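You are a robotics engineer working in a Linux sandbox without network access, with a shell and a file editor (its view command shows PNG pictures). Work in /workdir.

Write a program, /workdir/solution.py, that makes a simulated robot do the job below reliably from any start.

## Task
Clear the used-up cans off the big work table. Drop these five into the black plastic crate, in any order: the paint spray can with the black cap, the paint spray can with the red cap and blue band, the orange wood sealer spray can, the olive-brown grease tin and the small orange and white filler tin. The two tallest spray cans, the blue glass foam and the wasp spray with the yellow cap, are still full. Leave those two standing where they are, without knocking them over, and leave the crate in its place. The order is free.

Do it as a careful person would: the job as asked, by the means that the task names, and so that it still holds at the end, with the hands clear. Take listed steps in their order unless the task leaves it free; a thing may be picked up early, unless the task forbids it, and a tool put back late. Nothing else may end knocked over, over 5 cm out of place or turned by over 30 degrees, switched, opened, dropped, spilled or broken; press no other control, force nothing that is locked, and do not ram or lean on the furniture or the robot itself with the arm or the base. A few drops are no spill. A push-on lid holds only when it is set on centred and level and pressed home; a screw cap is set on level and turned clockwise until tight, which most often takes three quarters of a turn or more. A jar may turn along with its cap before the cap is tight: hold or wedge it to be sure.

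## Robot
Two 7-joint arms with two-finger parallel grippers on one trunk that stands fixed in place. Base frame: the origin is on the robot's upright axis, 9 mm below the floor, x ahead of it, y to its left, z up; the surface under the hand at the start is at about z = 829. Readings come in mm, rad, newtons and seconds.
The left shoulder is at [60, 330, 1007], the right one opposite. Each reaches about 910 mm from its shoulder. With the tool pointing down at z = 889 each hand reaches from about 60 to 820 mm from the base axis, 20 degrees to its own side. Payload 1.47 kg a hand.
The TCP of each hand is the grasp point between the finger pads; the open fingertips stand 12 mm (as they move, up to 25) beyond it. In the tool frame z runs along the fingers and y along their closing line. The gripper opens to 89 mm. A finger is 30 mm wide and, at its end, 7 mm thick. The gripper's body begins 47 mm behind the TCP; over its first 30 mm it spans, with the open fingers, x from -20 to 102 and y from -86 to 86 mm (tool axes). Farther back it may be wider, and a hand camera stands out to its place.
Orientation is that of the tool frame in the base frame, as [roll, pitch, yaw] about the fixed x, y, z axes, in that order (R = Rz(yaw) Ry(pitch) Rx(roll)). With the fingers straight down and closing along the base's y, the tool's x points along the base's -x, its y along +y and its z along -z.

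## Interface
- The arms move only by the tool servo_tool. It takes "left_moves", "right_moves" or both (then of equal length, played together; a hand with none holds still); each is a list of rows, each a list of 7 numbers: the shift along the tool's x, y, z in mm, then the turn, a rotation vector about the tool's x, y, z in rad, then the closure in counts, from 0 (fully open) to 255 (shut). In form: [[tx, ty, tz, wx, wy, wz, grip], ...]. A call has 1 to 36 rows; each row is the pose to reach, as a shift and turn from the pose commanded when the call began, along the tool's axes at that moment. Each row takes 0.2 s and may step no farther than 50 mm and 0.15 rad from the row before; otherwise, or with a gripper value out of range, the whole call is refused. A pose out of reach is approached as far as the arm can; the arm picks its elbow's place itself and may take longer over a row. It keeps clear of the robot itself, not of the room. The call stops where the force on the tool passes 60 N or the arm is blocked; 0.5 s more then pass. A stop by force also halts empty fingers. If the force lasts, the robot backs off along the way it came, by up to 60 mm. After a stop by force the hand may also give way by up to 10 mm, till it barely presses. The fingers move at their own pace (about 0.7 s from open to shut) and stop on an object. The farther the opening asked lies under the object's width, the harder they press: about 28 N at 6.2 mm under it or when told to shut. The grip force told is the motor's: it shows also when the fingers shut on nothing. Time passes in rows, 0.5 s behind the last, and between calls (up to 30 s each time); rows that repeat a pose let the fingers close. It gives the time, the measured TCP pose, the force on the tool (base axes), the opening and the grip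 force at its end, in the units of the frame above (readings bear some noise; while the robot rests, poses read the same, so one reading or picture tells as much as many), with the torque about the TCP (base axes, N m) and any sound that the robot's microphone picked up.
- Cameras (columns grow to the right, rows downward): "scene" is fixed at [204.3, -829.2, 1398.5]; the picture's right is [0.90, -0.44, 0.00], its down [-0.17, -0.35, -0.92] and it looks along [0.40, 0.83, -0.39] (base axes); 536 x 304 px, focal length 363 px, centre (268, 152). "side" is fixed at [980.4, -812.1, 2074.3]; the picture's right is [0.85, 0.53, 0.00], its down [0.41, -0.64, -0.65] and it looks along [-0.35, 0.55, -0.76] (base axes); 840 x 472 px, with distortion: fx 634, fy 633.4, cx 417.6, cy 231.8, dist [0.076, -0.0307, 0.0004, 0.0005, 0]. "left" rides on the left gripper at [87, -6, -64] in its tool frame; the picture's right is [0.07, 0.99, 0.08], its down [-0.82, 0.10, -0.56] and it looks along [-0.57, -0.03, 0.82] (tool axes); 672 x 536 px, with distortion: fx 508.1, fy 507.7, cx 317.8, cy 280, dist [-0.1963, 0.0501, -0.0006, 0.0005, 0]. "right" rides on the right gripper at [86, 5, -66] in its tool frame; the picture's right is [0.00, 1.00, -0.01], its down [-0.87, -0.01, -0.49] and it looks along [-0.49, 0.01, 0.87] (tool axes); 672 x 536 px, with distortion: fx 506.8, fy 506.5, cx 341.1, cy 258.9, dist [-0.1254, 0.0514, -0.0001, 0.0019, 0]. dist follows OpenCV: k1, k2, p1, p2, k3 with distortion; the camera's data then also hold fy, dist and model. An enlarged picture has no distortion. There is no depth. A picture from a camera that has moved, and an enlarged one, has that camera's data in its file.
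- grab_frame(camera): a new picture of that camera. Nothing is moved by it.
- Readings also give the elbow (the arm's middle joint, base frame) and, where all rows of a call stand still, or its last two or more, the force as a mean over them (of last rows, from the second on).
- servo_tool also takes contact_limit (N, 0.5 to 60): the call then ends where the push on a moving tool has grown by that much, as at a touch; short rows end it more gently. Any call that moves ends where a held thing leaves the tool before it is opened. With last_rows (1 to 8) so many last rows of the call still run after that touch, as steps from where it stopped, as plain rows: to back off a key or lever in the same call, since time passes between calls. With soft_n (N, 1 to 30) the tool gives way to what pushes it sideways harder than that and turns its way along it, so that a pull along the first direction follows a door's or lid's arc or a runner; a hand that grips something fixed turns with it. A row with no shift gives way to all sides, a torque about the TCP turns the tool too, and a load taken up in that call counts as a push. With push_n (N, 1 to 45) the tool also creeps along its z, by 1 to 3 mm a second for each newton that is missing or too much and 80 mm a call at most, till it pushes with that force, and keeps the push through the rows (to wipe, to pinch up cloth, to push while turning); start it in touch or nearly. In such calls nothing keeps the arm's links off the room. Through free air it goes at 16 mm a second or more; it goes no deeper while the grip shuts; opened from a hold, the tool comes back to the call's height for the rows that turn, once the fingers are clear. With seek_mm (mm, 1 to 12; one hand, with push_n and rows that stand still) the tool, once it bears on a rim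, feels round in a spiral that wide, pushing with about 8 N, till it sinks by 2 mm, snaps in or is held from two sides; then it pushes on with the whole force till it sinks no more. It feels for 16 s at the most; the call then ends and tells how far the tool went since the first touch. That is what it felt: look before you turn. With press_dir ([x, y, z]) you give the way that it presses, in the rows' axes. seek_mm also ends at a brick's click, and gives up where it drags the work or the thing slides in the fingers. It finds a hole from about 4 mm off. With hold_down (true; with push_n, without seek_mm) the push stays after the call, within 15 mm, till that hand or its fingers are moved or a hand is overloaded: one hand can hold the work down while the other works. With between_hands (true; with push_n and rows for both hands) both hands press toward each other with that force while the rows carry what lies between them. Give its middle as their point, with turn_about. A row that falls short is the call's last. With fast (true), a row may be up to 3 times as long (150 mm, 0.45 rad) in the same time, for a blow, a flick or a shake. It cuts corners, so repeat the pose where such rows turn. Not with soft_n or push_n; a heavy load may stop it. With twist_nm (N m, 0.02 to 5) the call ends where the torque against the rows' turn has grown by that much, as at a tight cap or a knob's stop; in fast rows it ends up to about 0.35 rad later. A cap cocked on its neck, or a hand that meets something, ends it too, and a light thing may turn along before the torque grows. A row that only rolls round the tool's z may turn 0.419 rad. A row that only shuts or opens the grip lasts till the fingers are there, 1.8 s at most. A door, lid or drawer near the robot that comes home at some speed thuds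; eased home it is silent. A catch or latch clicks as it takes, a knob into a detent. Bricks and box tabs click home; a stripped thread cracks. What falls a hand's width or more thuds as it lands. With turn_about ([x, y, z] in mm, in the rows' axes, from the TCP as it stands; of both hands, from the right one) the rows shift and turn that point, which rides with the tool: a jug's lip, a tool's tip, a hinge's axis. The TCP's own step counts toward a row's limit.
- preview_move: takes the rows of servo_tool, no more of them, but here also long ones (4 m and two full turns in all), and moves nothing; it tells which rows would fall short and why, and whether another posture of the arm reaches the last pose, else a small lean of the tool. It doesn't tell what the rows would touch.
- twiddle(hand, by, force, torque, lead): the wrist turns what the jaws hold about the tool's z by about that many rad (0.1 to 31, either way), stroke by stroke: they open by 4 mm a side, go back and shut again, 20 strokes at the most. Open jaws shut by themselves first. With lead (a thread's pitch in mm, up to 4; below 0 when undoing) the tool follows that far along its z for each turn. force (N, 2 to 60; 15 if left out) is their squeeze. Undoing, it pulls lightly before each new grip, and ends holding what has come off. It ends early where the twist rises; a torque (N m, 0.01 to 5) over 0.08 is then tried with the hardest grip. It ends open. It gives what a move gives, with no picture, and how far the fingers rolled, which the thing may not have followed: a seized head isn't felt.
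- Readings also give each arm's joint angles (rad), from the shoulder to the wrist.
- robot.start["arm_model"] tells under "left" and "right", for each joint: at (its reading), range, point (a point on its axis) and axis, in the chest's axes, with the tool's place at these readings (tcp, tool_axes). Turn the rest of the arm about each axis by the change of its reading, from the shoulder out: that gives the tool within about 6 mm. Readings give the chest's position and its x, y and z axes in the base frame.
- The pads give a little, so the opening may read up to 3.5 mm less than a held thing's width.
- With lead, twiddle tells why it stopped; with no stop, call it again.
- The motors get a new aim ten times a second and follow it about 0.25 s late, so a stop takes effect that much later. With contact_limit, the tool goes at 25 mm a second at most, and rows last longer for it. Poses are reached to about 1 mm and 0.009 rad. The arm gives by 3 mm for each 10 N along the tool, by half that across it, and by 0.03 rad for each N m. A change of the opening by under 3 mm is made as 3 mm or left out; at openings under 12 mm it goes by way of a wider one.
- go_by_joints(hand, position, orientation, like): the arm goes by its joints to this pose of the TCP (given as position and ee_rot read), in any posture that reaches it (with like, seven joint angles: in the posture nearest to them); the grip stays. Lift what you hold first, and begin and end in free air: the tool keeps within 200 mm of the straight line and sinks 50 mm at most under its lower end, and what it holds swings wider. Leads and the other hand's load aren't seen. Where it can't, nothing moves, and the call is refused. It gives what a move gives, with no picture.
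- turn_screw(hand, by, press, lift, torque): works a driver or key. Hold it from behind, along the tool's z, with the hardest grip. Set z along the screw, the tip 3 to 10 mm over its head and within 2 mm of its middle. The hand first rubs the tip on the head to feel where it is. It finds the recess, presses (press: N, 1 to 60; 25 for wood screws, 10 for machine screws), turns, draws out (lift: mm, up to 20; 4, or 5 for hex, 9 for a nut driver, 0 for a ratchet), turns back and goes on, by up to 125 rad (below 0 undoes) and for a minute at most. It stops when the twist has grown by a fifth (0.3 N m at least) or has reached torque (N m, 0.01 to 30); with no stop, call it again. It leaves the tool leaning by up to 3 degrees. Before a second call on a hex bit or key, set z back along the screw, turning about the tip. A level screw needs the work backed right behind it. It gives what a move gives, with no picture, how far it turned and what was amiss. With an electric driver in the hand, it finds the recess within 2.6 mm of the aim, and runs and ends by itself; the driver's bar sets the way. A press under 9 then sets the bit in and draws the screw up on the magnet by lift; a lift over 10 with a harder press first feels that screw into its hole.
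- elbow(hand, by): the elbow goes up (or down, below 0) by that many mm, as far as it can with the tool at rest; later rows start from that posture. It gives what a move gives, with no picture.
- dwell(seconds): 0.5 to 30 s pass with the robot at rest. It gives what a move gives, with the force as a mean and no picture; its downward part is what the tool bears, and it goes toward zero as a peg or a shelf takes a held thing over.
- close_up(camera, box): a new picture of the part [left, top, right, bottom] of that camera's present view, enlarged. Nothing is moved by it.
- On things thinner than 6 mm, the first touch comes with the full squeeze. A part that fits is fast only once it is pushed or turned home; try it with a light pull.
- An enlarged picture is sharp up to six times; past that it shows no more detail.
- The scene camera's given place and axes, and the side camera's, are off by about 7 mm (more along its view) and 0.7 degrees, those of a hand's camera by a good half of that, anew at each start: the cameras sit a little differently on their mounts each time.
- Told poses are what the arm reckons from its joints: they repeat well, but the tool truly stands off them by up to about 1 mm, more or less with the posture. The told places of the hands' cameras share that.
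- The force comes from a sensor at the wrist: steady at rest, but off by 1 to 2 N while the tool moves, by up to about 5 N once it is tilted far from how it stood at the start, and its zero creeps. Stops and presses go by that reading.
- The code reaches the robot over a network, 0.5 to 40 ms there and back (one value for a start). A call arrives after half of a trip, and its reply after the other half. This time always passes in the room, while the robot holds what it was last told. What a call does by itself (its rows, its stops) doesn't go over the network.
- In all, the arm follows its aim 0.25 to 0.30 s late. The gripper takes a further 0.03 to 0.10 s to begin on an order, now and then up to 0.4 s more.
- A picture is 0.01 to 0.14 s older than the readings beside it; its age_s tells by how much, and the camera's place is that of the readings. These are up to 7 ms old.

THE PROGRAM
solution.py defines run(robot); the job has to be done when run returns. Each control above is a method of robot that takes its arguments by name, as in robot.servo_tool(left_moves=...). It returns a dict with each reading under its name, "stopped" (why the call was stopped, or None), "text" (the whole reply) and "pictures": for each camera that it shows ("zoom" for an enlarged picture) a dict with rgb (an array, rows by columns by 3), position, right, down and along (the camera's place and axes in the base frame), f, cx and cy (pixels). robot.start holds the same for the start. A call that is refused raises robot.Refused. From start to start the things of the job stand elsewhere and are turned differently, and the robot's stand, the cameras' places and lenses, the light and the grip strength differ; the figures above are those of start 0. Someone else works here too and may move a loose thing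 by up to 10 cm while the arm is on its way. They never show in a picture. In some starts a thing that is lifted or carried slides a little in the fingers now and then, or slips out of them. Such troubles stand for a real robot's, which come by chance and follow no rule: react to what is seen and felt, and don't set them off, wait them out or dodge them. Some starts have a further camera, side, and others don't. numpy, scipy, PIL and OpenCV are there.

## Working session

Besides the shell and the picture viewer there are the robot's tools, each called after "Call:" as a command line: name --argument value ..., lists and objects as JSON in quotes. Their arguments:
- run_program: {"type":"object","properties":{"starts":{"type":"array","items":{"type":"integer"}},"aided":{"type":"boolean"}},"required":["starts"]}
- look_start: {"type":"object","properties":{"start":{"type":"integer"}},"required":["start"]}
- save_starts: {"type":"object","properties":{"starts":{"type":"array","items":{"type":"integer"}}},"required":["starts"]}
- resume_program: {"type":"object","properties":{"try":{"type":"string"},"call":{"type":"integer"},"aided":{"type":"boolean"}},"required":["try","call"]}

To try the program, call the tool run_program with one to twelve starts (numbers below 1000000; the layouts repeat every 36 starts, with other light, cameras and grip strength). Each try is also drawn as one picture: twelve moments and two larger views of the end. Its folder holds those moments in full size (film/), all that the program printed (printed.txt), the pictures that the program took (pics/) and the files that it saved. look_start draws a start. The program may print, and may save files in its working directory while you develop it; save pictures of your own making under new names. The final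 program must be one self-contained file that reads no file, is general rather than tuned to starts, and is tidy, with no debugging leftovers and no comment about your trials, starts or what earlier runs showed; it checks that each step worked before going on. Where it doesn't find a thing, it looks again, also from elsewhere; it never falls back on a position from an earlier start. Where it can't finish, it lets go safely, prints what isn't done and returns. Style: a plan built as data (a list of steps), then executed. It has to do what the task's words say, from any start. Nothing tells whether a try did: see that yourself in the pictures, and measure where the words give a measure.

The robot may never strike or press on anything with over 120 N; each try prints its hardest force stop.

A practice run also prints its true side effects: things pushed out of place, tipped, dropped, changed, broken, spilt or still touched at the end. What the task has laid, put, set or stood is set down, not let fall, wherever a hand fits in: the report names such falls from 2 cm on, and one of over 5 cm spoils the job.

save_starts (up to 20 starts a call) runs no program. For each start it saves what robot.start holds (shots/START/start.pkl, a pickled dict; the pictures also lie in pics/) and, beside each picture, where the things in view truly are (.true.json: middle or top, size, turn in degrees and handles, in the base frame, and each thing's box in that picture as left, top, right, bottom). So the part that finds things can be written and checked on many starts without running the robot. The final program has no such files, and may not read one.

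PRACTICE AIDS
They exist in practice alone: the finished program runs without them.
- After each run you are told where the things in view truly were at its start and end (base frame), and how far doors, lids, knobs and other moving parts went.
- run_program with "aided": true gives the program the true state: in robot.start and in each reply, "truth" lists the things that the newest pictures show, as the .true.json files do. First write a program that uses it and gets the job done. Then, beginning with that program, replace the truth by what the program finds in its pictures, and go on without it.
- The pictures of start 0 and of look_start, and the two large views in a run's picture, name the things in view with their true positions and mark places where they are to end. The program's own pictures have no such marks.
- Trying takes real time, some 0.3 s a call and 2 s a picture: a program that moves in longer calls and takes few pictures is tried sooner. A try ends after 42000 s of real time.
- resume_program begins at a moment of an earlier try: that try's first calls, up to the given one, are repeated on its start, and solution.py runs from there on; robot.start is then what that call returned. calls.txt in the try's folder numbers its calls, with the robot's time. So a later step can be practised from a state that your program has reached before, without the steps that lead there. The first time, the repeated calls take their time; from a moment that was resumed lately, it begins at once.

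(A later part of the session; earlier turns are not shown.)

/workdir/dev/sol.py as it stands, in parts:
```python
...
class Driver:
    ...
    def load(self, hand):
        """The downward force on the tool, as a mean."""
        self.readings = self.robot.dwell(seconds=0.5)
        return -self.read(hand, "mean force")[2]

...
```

Call:
run_program --starts '[37,39,40,41,42,43,46,47,48,49,51,52]'

```text
start 37: the program ran to its end; ended at 319 s after 168 calls; force stops 0; side effects: none; picture: runs/032_start37/film.png
truly, at the start (base frame, mm): black paint can middle [417.0, 370.0, 912.0], turned -45.0 degrees; scrap crate middle [832.0, 78.0, 904.0], turned 105.0 degrees; red paint can middle [518.0, -370.0, 923.0], turned 152.0 degrees; wood sealer can middle [563.0, 96.0, 920.0], turned 61.0 degrees; grease tin middle [377.0, 212.0, 897.0], turned 143.0 degrees; filler tin middle [389.0, -123.0, 887.0], turned 180.0 degrees; glass foam can middle [555.0, 253.0, 954.0], turned 5.0 degrees; wasp spray can middle [683.0, -218.0, 952.0], turned -99.0 degrees; spray can cap middle [555.0, 253.0, 1078.0], turned 5.0 degrees; spray can cap middle [417.0, 370.0, 994.0], turned -45.0 degrees; spray can cap middle [563.0, 96.0, 1010.0], turned 61.0 degrees; spray can cap middle [518.0, -370.0, 1015.0], turned 152.0 degrees; spray can cap middle [683.0, -218.0, 1073.0], turned -99.0 degrees
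truly, at the end (base frame, mm): black paint can middle [849.0, 62.0, 924.0], turned -102.0 degrees; scrap crate middle [832.0, 78.0, 904.0], turned 105.0 degrees; red paint can middle [787.0, 187.0, 934.0], turned 144.0 degrees; wood sealer can middle [771.0, 74.0, 932.0], turned -3.0 degrees; grease tin middle [798.0, -13.0, 909.0], turned 86.0 degrees; filler tin middle [879.0, 170.0, 899.0], turned -119.0 degrees; glass foam can middle [555.0, 253.0, 954.0], turned 5.0 degrees; wasp spray can middle [683.0, -218.0, 952.0], turned -99.0 degrees; spray can cap middle [555.0, 253.0, 1078.0], turned 5.0 degrees
truly, parts that move: left screw slides from 0 (shut) to 22 (open) mm: 0 at the start, 0 to 0 on the way, 0 at the end; right screw slides from 0 (shut) to 22 (open) mm: 0 at the start, 0 to 0 on the way, 0 at the end; nail slides from 0 (shut) to 22 (open) mm: 0 at the start, 0 to 0 on the way, 0 at the end; teal drill trigger slides from 0 (shut) to 8 (open) mm: -0 at the start, -0 to -0 on the way, -0 at the end
  [14] .41 .53 .52 .50 .49 .48 .50 .49 
fil l 0.4/3.8 f39   [23] fil m0.52 t0 d19 
gre r 0.4/4.5 f39   [32] gre m0.44 t0 d11 
red l 0.4/6.1 f51   [43] red m0.45 t0 d1 
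bla r 0.7/7.8 f75   [54] bla m0.39 t0 d10 
woo r 0.4/6.2 f63   [65] woo m0.43 t0 d7 
Done: the five used-up cans are in the crate and the two full ones stand.

start 39: the program ran to its end; ended at 325 s after 168 calls; force stops 0; side effects: none; picture: runs/032_start39/film.png
truly, at the start (base frame, mm): black paint can middle [489.0, -27.0, 902.0], turned -70.0 degrees; scrap crate middle [813.0, -167.0, 900.0], turned 85.0 degrees; red paint can middle [457.0, -598.0, 912.0], turned 171.0 degrees; wood sealer can middle [587.0, -90.0, 909.0], turned -136.0 degrees; grease tin middle [577.0, 52.0, 892.0], turned 177.0 degrees; filler tin middle [355.0, -234.0, 882.0], turned 14.0 degrees; glass foam can middle [349.0, 94.0, 942.0], turned 51.0 degrees; wasp spray can middle [469.0, -323.0, 939.0], turned 164.0 degrees; spray can cap middle [469.0, -323.0, 1054.0], turned 164.0 degrees; spray can cap middle [349.0, 94.0, 1059.0], turned 51.0 degrees; spray can cap middle [489.0, -27.0, 979.0], turned -70.0 degrees; spray can cap middle [587.0, -90.0, 994.0], turned -136.0 degrees
truly, at the end (base frame, mm): black paint can middle [776.0, -281.0, 914.0], turned -130.0 degrees; scrap crate middle [813.0, -167.0, 900.0], turned 85.0 degrees; red paint can middle [892.0, -174.0, 923.0], turned 155.0 degrees; wood sealer can middle [848.0, -62.0, 921.0], turned -163.0 degrees; grease tin middle [860.0, -263.0, 904.0], turned -114.0 degrees; filler tin middle [799.0, -210.0, 894.0], turned -63.0 degrees; glass foam can middle [349.0, 94.0, 942.0], turned 51.0 degrees; wasp spray can middle [469.0, -323.0, 939.0], turned 164.0 degrees; spray can cap middle [469.0, -323.0, 1054.0], turned 164.0 degrees
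truly, parts that move: nail slides from 0 (shut) to 22 (open) mm: 0 at the start, 0 to 0 on the way, 0 at the end; right screw slides from 0 (shut) to 22 (open) mm: 0 at the start, 0 to 0 on the way, 0 at the end; left screw slides from 0 (shut) to 22 (open) mm: 0 at the start, 0 to 0 on the way, 0 at the end; teal drill trigger slides from 0 (shut) to 8 (open) mm: -0 at the start, -0 to -0 on the way, -0 at the end
  [14] .40 .48 .48 .46 .50 .43 .42 .44 
gre r 1.0/3.0 f27   [23] gre m0.43 t0 d3 
fil r 0.8/4.8 f15   [32] fil m0.49 t0 d4 
red r 0.3/4.5 f63   [43] red m0.46 t0 d8 
bla r 0.5/6.2 f87   [54] bla m0.38 t0 d6 
woo l 0.6/4.2 f75   [65] woo m0.45 t0 d5 
Done: the five used-up cans are in the crate and the two full ones stand.

start 40: the program ran to its end; ended at 324 s after 168 calls; force stops 0; side effects: none; picture: runs/032_start40/film.png
truly, at the start (base frame, mm): black paint can middle [570.0, 38.0, 912.0], turned 49.0 degrees; scrap crate middle [862.0, -200.0, 911.0], turned -97.0 degrees; red paint can middle [397.0, -503.0, 923.0], turned 39.0 degrees; wood sealer can middle [429.0, -234.0, 920.0], turned 83.0 degrees; grease tin middle [652.0, -147.0, 901.0], turned 38.0 degrees; filler tin middle [372.0, -360.0, 891.0], turned 78.0 degrees; glass foam can middle [625.0, 225.0, 953.0], turned 106.0 degrees; wasp spray can middle [470.0, -331.0, 950.0], turned 166.0 degrees; spray can cap middle [470.0, -331.0, 1067.0], turned 166.0 degrees; spray can cap middle [397.0, -503.0, 1011.0], turned 39.0 degrees; spray can cap middle [570.0, 38.0, 991.0], turned 49.0 degrees; spray can cap middle [625.0, 225.0, 1072.0], turned 106.0 degrees; spray can cap middle [429.0, -234.0, 1006.0], turned 83.0 degrees
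truly, at the end (base frame, mm): black paint can middle [812.0, -88.0, 924.0], turned 54.0 degrees; scrap crate middle [862.0, -200.0, 911.0], turned -97.0 degrees; red paint can middle [920.0, -203.0, 934.0], turned -8.0 degrees; wood sealer can middle [813.0, -181.0, 932.0], turned 175.0 degrees; grease tin middle [893.0, -303.0, 913.0], turned 19.0 degrees; filler tin middle [808.0, -270.0, 903.0], turned 131.0 degrees; glass foam can middle [625.0, 225.0, 953.0], turned 106.0 degrees; wasp spray can middle [470.0, -331.0, 950.0], turned 166.0 degrees; spray can cap middle [470.0, -331.0, 1067.0], turned 166.0 degrees
truly, parts that move: right screw slides from 0 (shut) to 22 (open) mm: 0 at the start, 0 to 0 on the way, 0 at the end; left screw slides from 0 (shut) to 22 (open) mm: 0 at the start, 0 to 0 on the way, 0 at the end; teal drill trigger slides from 0 (shut) to 8 (open) mm: -0 at the start, -0 to -0 on the way, -0 at the end
  [14] .38 .47 .47 .46 .42 .46 .33 .42 
gre r 0.4/2.6 f15   [23] gre m0.40 t0 d5 
fil r 1.8/7.5 f3   [32] fil m0.47 t0 d1 
red r 0.4/5.0 f39   [43] red m0.46 t0 d5 
bla l 0.4/6.1 f87   [54] bla m0.38 t0 d3 
woo r 0.5/7.5 f63   [65] woo m0.38 t0 d9 
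Done: the five used-up cans are in the crate and the two full ones stand.

start 41: the program ran to its end; ended at 332 s after 166 calls; force stops 0; side effects: none; picture: runs/032_start41/film.png
truly, at the start (base frame, mm): black paint can middle [447.0, 392.0, 903.0], turned -93.0 degrees; scrap crate middle [825.0, -35.0, 897.0], turned -86.0 degrees; red paint can middle [493.0, -262.0, 913.0], turned 9.0 degrees; wood sealer can middle [584.0, 149.0, 910.0], turned -89.0 degrees; grease tin middle [453.0, 250.0, 890.0], turned -123.0 degrees; filler tin middle [600.0, -316.0, 880.0], turned -75.0 degrees; glass foam can middle [466.0, 130.0, 944.0], turned -70.0 degrees; wasp spray can middle [523.0, -29.0, 941.0], turned 61.0 degrees; spray can cap middle [523.0, -29.0, 1060.0], turned 61.0 degrees; spray can cap middle [466.0, 130.0, 1065.0], turned -70.0 degrees; spray can cap middle [493.0, -262.0, 1003.0], turned 9.0 degrees; spray can cap middle [584.0, 149.0, 998.0], turned -89.0 degrees; spray can cap middle [447.0, 392.0, 983.0], turned -93.0 degrees
truly, at the end (base frame, mm): black paint can middle [787.0, 74.0, 914.0], turned -86.0 degrees; scrap crate middle [825.0, -35.0, 897.0], turned -86.0 degrees; red paint can middle [797.0, -156.0, 924.0], turned -46.0 degrees; wood sealer can middle [839.0, -1.0, 922.0], turned -65.0 degrees; grease tin middle [888.0, 68.0, 901.0], turned -143.0 degrees; filler tin middle [882.0, -127.0, 891.0], turned -123.0 degrees; glass foam can middle [466.0, 130.0, 944.0], turned -70.0 degrees; wasp spray can middle [523.0, -29.0, 941.0], turned 61.0 degrees
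truly, parts that move: nail slides from 0 (shut) to 22 (open) mm: 0 at the start, 0 to 0 on the way, 0 at the end; right screw slides from 0 (shut) to 22 (open) mm: 0 at the start, 0 to 0 on the way, 0 at the end; left screw slides from 0 (shut) to 22 (open) mm: 0 at the start, 0 to 0 on the way, 0 at the end; teal drill trigger slides from 0 (shut) to 8 (open) mm: -0 at the start, -0 to -0 on the way, -0 at the end
  [14] .43 .49 .47 .52 .48 .45 .43 .42 
fil r 0.5/3.0 f39   [23] fil m0.48 t0 d11 
gre l 0.5/3.7 f27   [32] gre m0.41 t0 d12 
red r 0.3/4.1 f63   [43] red m0.44 t0 d1 
bla l 0.3/5.8 f87   [54] bla m0.37 t0 d12 
woo l 0.5/9.3 f120   [65] woo m0.49 t0 d3 
Done: the five used-up cans are in the crate and the two full ones stand.

start 42: the program ran to its end; ended at 385 s after 190 calls; force stops 0; side effects: none; picture: runs/032_start42/film.png
truly, at the start (base frame, mm): black paint can middle [377.0, 371.0, 899.0], turned 164.0 degrees; scrap crate middle [769.0, -158.0, 897.0], turned 89.0 degrees; red paint can middle [330.0, -660.0, 910.0], turned 168.0 degrees; wood sealer can middle [410.0, 107.0, 907.0], turned 23.0 degrees; grease tin middle [251.0, 38.0, 886.0], turned -94.0 degrees; filler tin middle [286.0, -386.0, 876.0], turned -21.0 degrees; glass foam can middle [276.0, 119.0, 941.0], turned -2.0 degrees; wasp spray can middle [462.0, -233.0, 938.0], turned 41.0 degrees; spray can cap middle [276.0, 119.0, 1063.0], turned -2.0 degrees; spray can cap middle [410.0, 107.0, 996.0], turned 23.0 degrees; spray can cap middle [462.0, -233.0, 1058.0], turned 41.0 degrees; spray can cap middle [377.0, 371.0, 980.0], turned 164.0 degrees
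truly, at the end (base frame, mm): black paint can middle [814.0, -45.0, 912.0], turned -146.0 degrees; scrap crate middle [769.0, -158.0, 897.0], turned 89.0 degrees; red paint can middle [787.0, -184.0, 922.0], turned 116.0 degrees; wood sealer can middle [708.0, -38.0, 919.0], turned 43.0 degrees; grease tin middle [688.0, -180.0, 898.0], turned 142.0 degrees; filler tin middle [828.0, -271.0, 888.0], turned -136.0 degrees; glass foam can middle [276.0, 119.0, 941.0], turned -2.0 degrees; wasp spray can middle [462.0, -233.0, 938.0], turned 41.0 degrees; spray can cap middle [462.0, -233.0, 1058.0], turned 41.0 degrees
truly, parts that move: nail slides from 0 (shut) to 22 (open) mm: 0 at the start, 0 to 0 on the way, 0 at the end; right screw slides from 0 (shut) to 22 (open) mm: 0 at the start, 0 to 0 on the way, 0 at the end; left screw slides from 0 (shut) to 22 (open) mm: 0 at the start, 0 to 0 on the way, 0 at the end; teal drill trigger slides from 0 (shut) to 8 (open) mm: -0 at the start, -0 to -0 on the way, -0 at the end; teal drill chuck turns from 0 (shut) to 360 (open) degrees: 0 at the start, 0 to 0 on the way, 0 at the end
  [14] .38 .50 .47 .48 .45 .44 .43 .49 
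fil r 0.5/3.3 f15   [23] fil m0.50 t0 d2 
red r 0.4/4.3 f27   [34] red m0.51 t0 d10 
bla l 0.5/5.2 f63   [45] bla m0.39 t0 d2 
woo l 0.4/5.0 f75   [56] woo m0.46 t0 d10 
gre r 0.9/5.0 f51 Could not carry the grease tin: stopped in row 7 (right hand): the held thing left the tool; the commanded pose is now the measured one
  [63] gre m0.26 t88 d476 OUT 
gre l 1.5/7.9 f87   [72] gre m0.35 t0 d18 
Done: the five used-up cans are in the crate and the two full ones stand.

start 43: the program ran to its end; ended at 317 s after 167 calls; force stops 0; side effects: none; picture: runs/032_start43/film.png
truly, at the start (base frame, mm): black paint can middle [464.0, 160.0, 907.0], turned 100.0 degrees; scrap crate middle [859.0, -111.0, 911.0], turned 86.0 degrees; red paint can middle [374.0, -579.0, 917.0], turned 56.0 degrees; wood sealer can middle [413.0, 8.0, 915.0], turned 156.0 degrees; grease tin middle [528.0, 17.0, 899.0], turned 5.0 degrees; filler tin middle [556.0, -91.0, 889.0], turned -24.0 degrees; glass foam can middle [602.0, 105.0, 946.0], turned -83.0 degrees; wasp spray can middle [478.0, -250.0, 944.0], turned 117.0 degrees; spray can cap middle [413.0, 8.0, 998.0], turned 156.0 degrees; spray can cap middle [478.0, -250.0, 1057.0], turned 117.0 degrees; spray can cap middle [464.0, 160.0, 983.0], turned 100.0 degrees; spray can cap middle [602.0, 104.0, 1061.0], turned -83.0 degrees; spray can cap middle [374.0, -579.0, 1003.0], turned 56.0 degrees
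truly, at the end (base frame, mm): black paint can middle [803.0, 7.0, 920.0], turned 117.0 degrees; scrap crate middle [859.0, -111.0, 911.0], turned 86.0 degrees; red paint can middle [896.0, -96.0, 929.0], turned 32.0 degrees; wood sealer can middle [932.0, -248.0, 927.0], turned 98.0 degrees; grease tin middle [810.0, -212.0, 911.0], turned -90.0 degrees; filler tin middle [886.0, -176.0, 901.0], turned -114.0 degrees; glass foam can middle [602.0, 105.0, 946.0], turned -83.0 degrees; wasp spray can middle [478.0, -250.0, 944.0], turned 117.0 degrees; spray can cap middle [478.0, -250.0, 1057.0], turned 117.0 degrees
truly, parts that move: nail slides from 0 (shut) to 22 (open) mm: 0 at the start, 0 to 0 on the way, 0 at the end; right screw slides from 0 (shut) to 22 (open) mm: 0 at the start, 0 to 0 on the way, 0 at the end; left screw slides from 0 (shut) to 22 (open) mm: 0 at the start, 0 to 0 on the way, 0 at the end; teal drill trigger slides from 0 (shut) to 8 (open) mm: -0 at the start, -0 to -0 on the way, -0 at the end
  [14] .36 .51 .51 .49 .47 .48 .49 .44 
fil r 0.6/3.9 f27   [23] fil m0.51 t0 d4 
gre r 1.4/3.8 f27   [32] gre m0.41 t0 d10 
red r 0.3/5.6 f63   [43] red m0.44 t0 d3 
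bla l 0.3/9.6 f100   [54] bla m0.39 t0 d1 
woo r 0.5/6.2 f100   [65] woo m0.40 t0 d1 
Done: the five used-up cans are in the crate and the two full ones stand.

start 46: the program ran to its end; ended at 577 s after 274 calls; force stops 0; side effects: none; picture: runs/032_start46/film.png
truly, at the start (base frame, mm): black paint can middle [565.0, 17.0, 918.0], turned -124.0 degrees; scrap crate middle [836.0, -86.0, 905.0], turned -89.0 degrees; red paint can middle [418.0, -603.0, 929.0], turned -132.0 degrees; wood sealer can middle [478.0, -150.0, 926.0], turned 170.0 degrees; grease tin middle [475.0, -47.0, 901.0], turned -78.0 degrees; filler tin middle [506.0, -251.0, 891.0], turned -176.0 degrees; glass foam can middle [530.0, 117.0, 961.0], turned -14.0 degrees; wasp spray can middle [420.0, -406.0, 958.0], turned 84.0 degrees; spray can cap middle [420.0, -406.0, 1082.0], turned 84.0 degrees; spray can cap middle [478.0, -150.0, 1018.0], turned 170.0 degrees; spray can cap middle [418.0, -603.0, 1023.0], turned -132.0 degrees; spray can cap middle [530.0, 117.0, 1088.0], turned -14.0 degrees
truly, at the end (base frame, mm): black paint can middle [900.0, 30.0, 929.0], turned 170.0 degrees; scrap crate middle [836.0, -86.0, 905.0], turned -89.0 degrees; red paint can middle [903.0, -195.0, 940.0], turned -156.0 degrees; wood sealer can middle [792.0, -197.0, 937.0], turned 171.0 degrees; grease tin middle [869.0, -54.0, 912.0], turned -82.0 degrees; filler tin middle [780.0, 34.0, 902.0], turned 10.0 degrees; glass foam can middle [530.0, 117.0, 961.0], turned -14.0 degrees; wasp spray can middle [420.0, -406.0, 958.0], turned 84.0 degrees; spray can cap middle [420.0, -406.0, 1082.0], turned 84.0 degrees
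truly, parts that move: nail slides from 0 (shut) to 22 (open) mm: 0 at the start, 0 to 0 on the way, 0 at the end; right screw slides from 0 (shut) to 22 (open) mm: 0 at the start, 0 to 0 on the way, 0 at the end; left screw slides from 0 (shut) to 22 (open) mm: 0 at the start, 0 to 0 on the way, 0 at the end
  [14] .39 .52 .50 .48 .48 .45 .45 .45 
gre r 0.7/3.1 f3 Could not carry the grease tin: stopped in row 7 (right hand): the held thing left the tool; the commanded pose is now the measured one
  [21] gre m0.47 t0 d256 OUT 
red r 0.4/2.9 f15 s15 Could not hold the red paint can: it slid 15 mm in the fingers
  [27] ['red paint can']
  [34] red m0.39 t0 d16 
woo r 0.6/4.2 f51   [45] woo m0.41 t0 d2 
gre r 0.3/4.0 f3   [54] gre m0.36 t0 d2 
fil l 0.3/4.8 f63 Could not lift the filler tin: stopped in row 5 (left hand): the held thing left the tool; the commanded pose is now the measured one
  [61] fil m0.43 t0 d393 OUT 
fil l 0.3/4.1 f51 Could not carry the filler tin: stopped in row 5 (left hand): the held thing left the tool; the commanded pose is now the measured one
  [68] fil m0.38 t88 d371 OUT 
fil l 0.9/8.1 f120 Could not lift the filler tin: stopped in row 7 (left hand): the held thing left the tool; the commanded pose is now the measured one
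  [75] fil m0.39 t87 d350 OUT 
fil l 1.0/8.0 f120 Could not lift the filler tin: stopped in row 5 (left hand): the held thing left the tool; the commanded pose is now the measured one
  [82] fil m0.39 t88 d350 OUT 
fil l 1.1/6.6 f100   [91] fil m0.36 t0 d23 
bla l 0.8/5.4 f75   [102] bla m0.28 t0 d11 
Done: the five used-up cans are in the crate and the two full ones stand.

start 47: the program ran to its end; ended at 350 s after 172 calls; force stops 0; side effects: none; picture: runs/032_start47/film.png
truly, at the start (base frame, mm): black paint can middle [436.0, 340.0, 904.0], turned -90.0 degrees; scrap crate middle [830.0, -31.0, 907.0], turned -87.0 degrees; red paint can middle [467.0, -455.0, 914.0], turned 47.0 degrees; wood sealer can middle [464.0, 67.0, 911.0], turned 2.0 degrees; grease tin middle [483.0, -42.0, 899.0], turned 34.0 degrees; filler tin middle [451.0, -182.0, 889.0], turned -18.0 degrees; glass foam can middle [601.0, 153.0, 942.0], turned 167.0 degrees; wasp spray can middle [633.0, -166.0, 939.0], turned 112.0 degrees; spray can cap middle [464.0, 67.0, 991.0], turned 2.0 degrees; spray can cap middle [601.0, 153.0, 1052.0], turned 167.0 degrees; spray can cap middle [633.0, -166.0, 1048.0], turned 112.0 degrees; spray can cap middle [436.0, 340.0, 977.0], turned -90.0 degrees; spray can cap middle [467.0, -455.0, 996.0], turned 47.0 degrees
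truly, at the end (base frame, mm): black paint can middle [842.0, -29.0, 916.0], turned -129.0 degrees; scrap crate middle [830.0, -31.0, 907.0], turned -87.0 degrees; red paint can middle [851.0, -142.0, 925.0], turned 44.0 degrees; wood sealer can middle [759.0, -51.0, 923.0], turned -46.0 degrees; grease tin middle [759.0, 31.0, 911.0], turned 22.0 degrees; filler tin middle [829.0, 65.0, 901.0], turned 31.0 degrees; glass foam can middle [601.0, 153.0, 942.0], turned 167.0 degrees; wasp spray can middle [633.0, -166.0, 939.0], turned 112.0 degrees
truly, parts that move: left screw slides from 0 (shut) to 22 (open) mm: 0 at the start, 0 to 0 on the way, 0 at the end; right screw slides from 0 (shut) to 22 (open) mm: 0 at the start, 0 to 0 on the way, 0 at the end; nail slides from 0 (shut) to 22 (open) mm: 0 at the start, 0 to 0 on the way, 0 at the end; teal drill trigger slides from 0 (shut) to 8 (open) mm: -0 at the start, -0 to -0 on the way, -0 at the end
  [14] .39 .52 .50 .47 .47 .47 .43 .45 
fil l 0.5/5.5 f39   [23] fil m0.48 t0 d7 
gre l 0.6/5.0 f39   [32] gre m0.38 t0 d9 
red r 0.3/5.8 f87   [43] red m0.38 t0 d11 
bla r 0.6/9.0 f100   [54] bla m0.40 t0 d13 
woo r 0.5/8.2 f87   [65] woo m0.40 t0 d9 
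Done: the five used-up cans are in the crate and the two full ones stand.

start 48: the program ran to its end; ended at 384 s after 189 calls; force stops 0; side effects: none; picture: runs/032_start48/film.png
truly, at the start (base frame, mm): black paint can middle [496.0, 295.0, 903.0], turned 53.0 degrees; scrap crate middle [847.0, 14.0, 901.0], turned -83.0 degrees; red paint can middle [535.0, -475.0, 913.0], turned -65.0 degrees; wood sealer can middle [629.0, 6.0, 910.0], turned -68.0 degrees; grease tin middle [490.0, -37.0, 897.0], turned -66.0 degrees; filler tin middle [478.0, -211.0, 887.0], turned 162.0 degrees; glass foam can middle [389.0, 146.0, 941.0], turned -112.0 degrees; wasp spray can middle [581.0, -131.0, 939.0], turned 0.0 degrees; spray can cap middle [389.0, 146.0, 1052.0], turned -112.0 degrees; spray can cap middle [581.0, -131.0, 1048.0], turned 0.0 degrees; spray can cap middle [496.0, 295.0, 977.0], turned 53.0 degrees; spray can cap middle [629.0, 6.0, 991.0], turned -68.0 degrees; spray can cap middle [535.0, -475.0, 996.0], turned -65.0 degrees
truly, at the end (base frame, mm): black paint can middle [829.0, -3.0, 914.0], turned 98.0 degrees; scrap crate middle [846.0, 14.0, 901.0], turned -83.0 degrees; red paint can middle [851.0, -91.0, 924.0], turned -57.0 degrees; wood sealer can middle [765.0, -85.0, 921.0], turned -92.0 degrees; grease tin middle [797.0, 92.0, 908.0], turned -93.0 degrees; filler tin middle [888.0, 102.0, 898.0], turned 178.0 degrees; glass foam can middle [389.0, 146.0, 941.0], turned -112.0 degrees; wasp spray can middle [581.0, -131.0, 939.0], turned 0.0 degrees; spray can cap middle [389.0, 146.0, 1052.0], turned -112.0 degrees
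truly, parts that move: right screw slides from 0 (shut) to 22 (open) mm: 0 at the start, 0 to 0 on the way, 0 at the end; nail slides from 0 (shut) to 22 (open) mm: 0 at the start, 0 to 0 on the way, 0 at the end; left screw slides from 0 (shut) to 22 (open) mm: 0 at the start, 0 to 0 on the way, 0 at the end; teal drill trigger slides from 0 (shut) to 8 (open) mm: -0 at the start, -0 to -0 on the way, -0 at the end
  [14] .41 .52 .50 .48 .45 .44 .43 .45 
fil l 0.3/4.8 f39 Could not lift the filler tin: stopped in row 5 (left hand): the held thing left the tool; the commanded pose is now the measured one
  [21] fil m0.48 t0 d515 OUT 
fil l 0.4/4.8 f39   [30] fil m0.52 t0 d6 
gre l 0.6/4.5 f39   [39] gre m0.43 t0 d3 
red r 0.3/4.7 f75   [50] red m0.50 t0 d9 
bla l 0.3/7.4 f87   [61] bla m0.42 t0 d1 
woo r 0.6/9.2 f75   [72] woo m0.41 t0 d10 
Done: the five used-up cans are in the crate and the two full ones stand.

start 49: the program ran to its end; ended at 361 s after 165 calls; force stops 0; side effects: none; picture: runs/032_start49/film.png
truly, at the start (base frame, mm): black paint can middle [393.0, 194.0, 905.0], turned -90.0 degrees; scrap crate middle [796.0, -176.0, 893.0], turned -95.0 degrees; red paint can middle [466.0, -501.0, 916.0], turned -77.0 degrees; wood sealer can middle [586.0, -209.0, 913.0], turned -174.0 degrees; grease tin middle [505.0, 132.0, 889.0], turned -5.0 degrees; filler tin middle [347.0, -195.0, 879.0], turned 76.0 degrees; glass foam can middle [412.0, 1.0, 948.0], turned -158.0 degrees; wasp spray can middle [377.0, -395.0, 945.0], turned 145.0 degrees; spray can cap middle [412.0, 1.0, 1074.0], turned -158.0 degrees; spray can cap middle [393.0, 194.0, 989.0], turned -90.0 degrees; spray can cap middle [377.0, -395.0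, 1069.0], turned 145.0 degrees; spray can cap middle [586.0, -209.0, 1005.0], turned -174.0 degrees; spray can cap middle [466.0, -501.0, 1010.0], turned -77.0 degrees
truly, at the end (base frame, mm): black paint can middle [808.0, -80.0, 916.0], turned -67.0 degrees; scrap crate middle [796.0, -175.0, 893.0], turned -95.0 degrees; red paint can middle [739.0, -286.0, 927.0], turned -75.0 degrees; wood sealer can middle [737.0, -167.0, 924.0], turned -169.0 degrees; grease tin middle [855.0, -179.0, 900.0], turned -112.0 degrees; filler tin middle [834.0, -258.0, 890.0], turned -22.0 degrees; glass foam can middle [412.0, 1.0, 948.0], turned -158.0 degrees; wasp spray can middle [377.0, -395.0, 945.0], turned 145.0 degrees; spray can cap middle [377.0, -395.0, 1069.0], turned 145.0 degrees
truly, parts that move: nail slides from 0 (shut) to 22 (open) mm: 0 at the start, 0 to 0 on the way, 0 at the end; right screw slides from 0 (shut) to 22 (open) mm: 0 at the start, 0 to 0 on the way, 0 at the end; left screw slides from 0 (shut) to 22 (open) mm: 0 at the start, 0 to 0 on the way, 0 at the end; teal drill chuck turns from 0 (shut) to 360 (open) degrees: 0 at the start, 0 to 0 on the way, 0 at the end; teal drill trigger slides from 0 (shut) to 8 (open) mm: -0 at the start, -0 to -0 on the way, -0 at the end
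  [14] .38 .54 .52 .51 .50 .50 .49 .47 
fil r 0.8/2.8 f3   [23] fil m0.53 t0 d1 
gre r 0.6/3.8 f51   [32] gre m0.42 t0 d5 
red r 0.3/4.3 f51   [43] red m0.44 t0 d5 
bla l 0.5/5.6 f75   [54] bla m0.38 t0 d13 
woo r 0.6/5.3 f51 Could not lower the wood sealer can: it stopped 67 mm short
  [64] woo m0.44 t0 d13 
Done: the five used-up cans are in the crate and the two full ones stand.

start 51: the program ran to its end; ended at 352 s after 169 calls; force stops 0; side effects: none; picture: runs/032_start51/film.png
truly, at the start (base frame, mm): black paint can middle [419.0, 148.0, 899.0], turned -27.0 degrees; scrap crate middle [803.0, 18.0, 897.0], turned -83.0 degrees; red paint can middle [399.0, -465.0, 909.0], turned -80.0 degrees; wood sealer can middle [531.0, 195.0, 906.0], turned 143.0 degrees; grease tin middle [595.0, 22.0, 890.0], turned -41.0 degrees; filler tin middle [376.0, 32.0, 880.0], turned 120.0 degrees; glass foam can middle [672.0, 266.0, 938.0], turned 108.0 degrees; wasp spray can middle [616.0, -226.0, 935.0], turned 161.0 degrees; spray can cap middle [419.0, 148.0, 975.0], turned -27.0 degrees; spray can cap middle [531.0, 195.0, 990.0], turned 143.0 degrees; spray can cap middle [616.0, -226.0, 1048.0], turned 161.0 degrees; spray can cap middle [672.0, 266.0, 1053.0], turned 108.0 degrees; spray can cap middle [399.0, -465.0, 995.0], turned -80.0 degrees
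truly, at the end (base frame, mm): black paint can middle [794.0, -103.0, 910.0], turned -143.0 degrees; scrap crate middle [803.0, 18.0, 896.0], turned -83.0 degrees; red paint can middle [863.0, 27.0, 920.0], turned -17.0 degrees; wood sealer can middle [774.0, 76.0, 918.0], turned -171.0 degrees; grease tin middle [850.0, -66.0, 902.0], turned -82.0 degrees; filler tin middle [841.0, 106.0, 892.0], turned 154.0 degrees; glass foam can middle [672.0, 266.0, 938.0], turned 108.0 degrees; wasp spray can middle [616.0, -226.0, 935.0], turned 161.0 degrees
truly, parts that move: left screw slides from 0 (shut) to 22 (open) mm: 0 at the start, 0 to 0 on the way, 0 at the end; right screw slides from 0 (shut) to 22 (open) mm: 0 at the start, 0 to 0 on the way, 0 at the end; nail slides from 0 (shut) to 22 (open) mm: 0 at the start, 0 to 0 on the way, 0 at the end; teal drill trigger slides from 0 (shut) to 8 (open) mm: -0 at the start, -0 to -0 on the way, -0 at the end
  [14] .37 .51 .50 .50 .48 .48 .45 .42 
gre r 0.3/2.6 f15   [23] gre m0.45 t0 d1 
fil l 0.4/2.8 f3   [32] fil m0.49 t0 d1 
red l 0.5/5.9 f63   [43] red m0.49 t0 d4 
woo l 0.4/6.5 f75   [54] woo m0.49 t0 d17 
bla r 0.4/5.7 f87   [65] bla m0.40 t0 d13 
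Done: the five used-up cans are in the crate and the two full ones stand.

start 52: the program ran to its end; ended at 324 s after 166 calls; force stops 0; side effects: none; picture: runs/032_start52/film.png
truly, at the start (base frame, mm): black paint can middle [572.0, 234.0, 893.0], turned 17.0 degrees; scrap crate middle [867.0, -81.0, 894.0], turned -90.0 degrees; red paint can middle [486.0, -173.0, 903.0], turned -142.0 degrees; wood sealer can middle [652.0, -174.0, 900.0], turned -1.0 degrees; grease tin middle [588.0, 17.0, 888.0], turned 158.0 degrees; filler tin middle [401.0, -282.0, 878.0], turned 177.0 degrees; glass foam can middle [677.0, 191.0, 931.0], turned 107.0 degrees; wasp spray can middle [455.0, -430.0, 929.0], turned -64.0 degrees; spray can cap middle [572.0, 234.0, 967.0], turned 17.0 degrees; spray can cap middle [677.0, 191.0, 1043.0], turned 107.0 degrees; spray can cap middle [486.0, -173.0, 986.0], turned -142.0 degrees; spray can cap middle [455.0, -430.0, 1038.0], turned -64.0 degrees
truly, at the end (base frame, mm): black paint can middle [841.0, -95.0, 905.0], turned -19.0 degrees; scrap crate middle [867.0, -81.0, 894.0], turned -90.0 degrees; red paint can middle [857.0, 29.0, 914.0], turned -58.0 degrees; wood sealer can middle [791.0, -22.0, 912.0], turned 39.0 degrees; grease tin middle [891.0, -172.0, 899.0], turned 113.0 degrees; filler tin middle [807.0, -180.0, 889.0], turned 146.0 degrees; glass foam can middle [677.0, 191.0, 931.0], turned 107.0 degrees; wasp spray can middle [455.0, -430.0, 929.0], turned -64.0 degrees; spray can cap middle [455.0, -430.0, 1038.0], turned -64.0 degrees
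truly, parts that move: nail slides from 0 (shut) to 22 (open) mm: 0 at the start, 0 to 0 on the way, 0 at the end; right screw slides from 0 (shut) to 22 (open) mm: 0 at the start, 0 to 0 on the way, 0 at the end; left screw slides from 0 (shut) to 22 (open) mm: 0 at the start, 0 to 0 on the way, 0 at the end
  [14] .37 .50 .50 .49 .47 .47 .44 .38 
gre r 0.3/3.1 f27   [23] gre m0.43 t0 d1 
fil r 0.8/4.0 f39   [32] fil m0.36 t0 d9 
bla r 0.4/8.9 f100   [43] bla m0.38 t0 d11 
red l 0.5/4.9 f75   [54] red m0.45 t0 d5 
woo l 0.4/6.9 f87 s5 s6   [65] woo m0.36 t0 d3 
Done: the five used-up cans are in the crate and the two full ones stand.
```

```bash
cd /workdir/dev; python3 - <<'E'
import pickle
am,R=pickle.load(open('../runs/032_start49/rec.pkl','rb'))
for i,r in enumerate(R[54:],54): print(i,r['tag'],r['hand'],r['readings']['time_s'],r['readings']['right_position'],r['readings']['right_ee_rot'],r['readings']['right_ft_force'],r['readings']['right_finger_gap'])
E
sed -n 140,165p ../runs/032_start49/calls.txt | cut -c1-200
```

```text
54 aim/execute right 330.0 [525.9, -182.8, 1168.2] [3.136, -1.105, -0.403] [0.3, -0.6, 0.4] 88.8
55 aim/execute left 330.0 [525.9, -182.8, 1168.2] [3.136, -1.105, -0.403] [0.3, -0.6, 0.4] 88.8
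56 aim/execute right 332.4 [524.7, -181.1, 971.9] [-3.137, -1.096, -0.403] [0.1, -0.5, 0.3] 88.8
57 aim/execute left 332.4 [524.7, -181.1, 971.9] [-3.137, -1.096, -0.403] [0.1, -0.5, 0.3] 88.8
58 check_load/execute right 339.6 [578.1, -204.9, 967.9] [3.134, -1.1, -0.391] [0.0, -0.3, -3.5] 67.9
59 check_load/execute right 342.6 [578.6, -204.8, 1146.6] [-3.138, -1.101, -0.409] [0.1, -0.4, -3.3] 67.9
60 check_crate/execute left 345.2 [720.3, -174.5, 1146.2] [-3.14, -1.098, -0.199] [0.1, -0.5, -3.4] 67.9
61 look_from/review right 356.7 [619.7, -129.9, 1329.7] [3.14, -0.766, -0.251] [0.3, -0.5, 0.3] 88.8
62 look_from/review right 361.0 [380.2, -437.9, 1399.8] [3.133, -1.131, 0.887] [1.0, 0.7, 0.0] 88.8
63 review/clear_next_can left 361.0 [380.2, -437.9, 1399.8] [3.133, -1.131, 0.887] [1.0, 0.7, 0.0] 88.8
140 330.0 s grab_frame
141 330.1 s grab_frame
142 332.4 s servo_tool
143 332.4 s grab_frame
144 332.5 s grab_frame
145 334.4 s servo_tool
146 335.4 s dwell
147 337.1 s servo_tool
148 338.6 s servo_tool
149 339.6 s dwell
150 339.6 s grab_frame
151 341.6 s servo_tool
152 342.6 s dwell
153 342.6 s grab_frame
154 345.2 s servo_tool
155 345.2 s grab_frame
156 350.4 s servo_tool
157 351.2 s servo_tool
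158 353.3 s servo_tool
159 355.0 s servo_tool
160 356.7 s servo_tool
161 356.7 s grab_frame
162 359.8 s servo_tool
163 361.0 s go_by_joints
164 361.0 s grab_frame
165 361.0 s grab_frame
```

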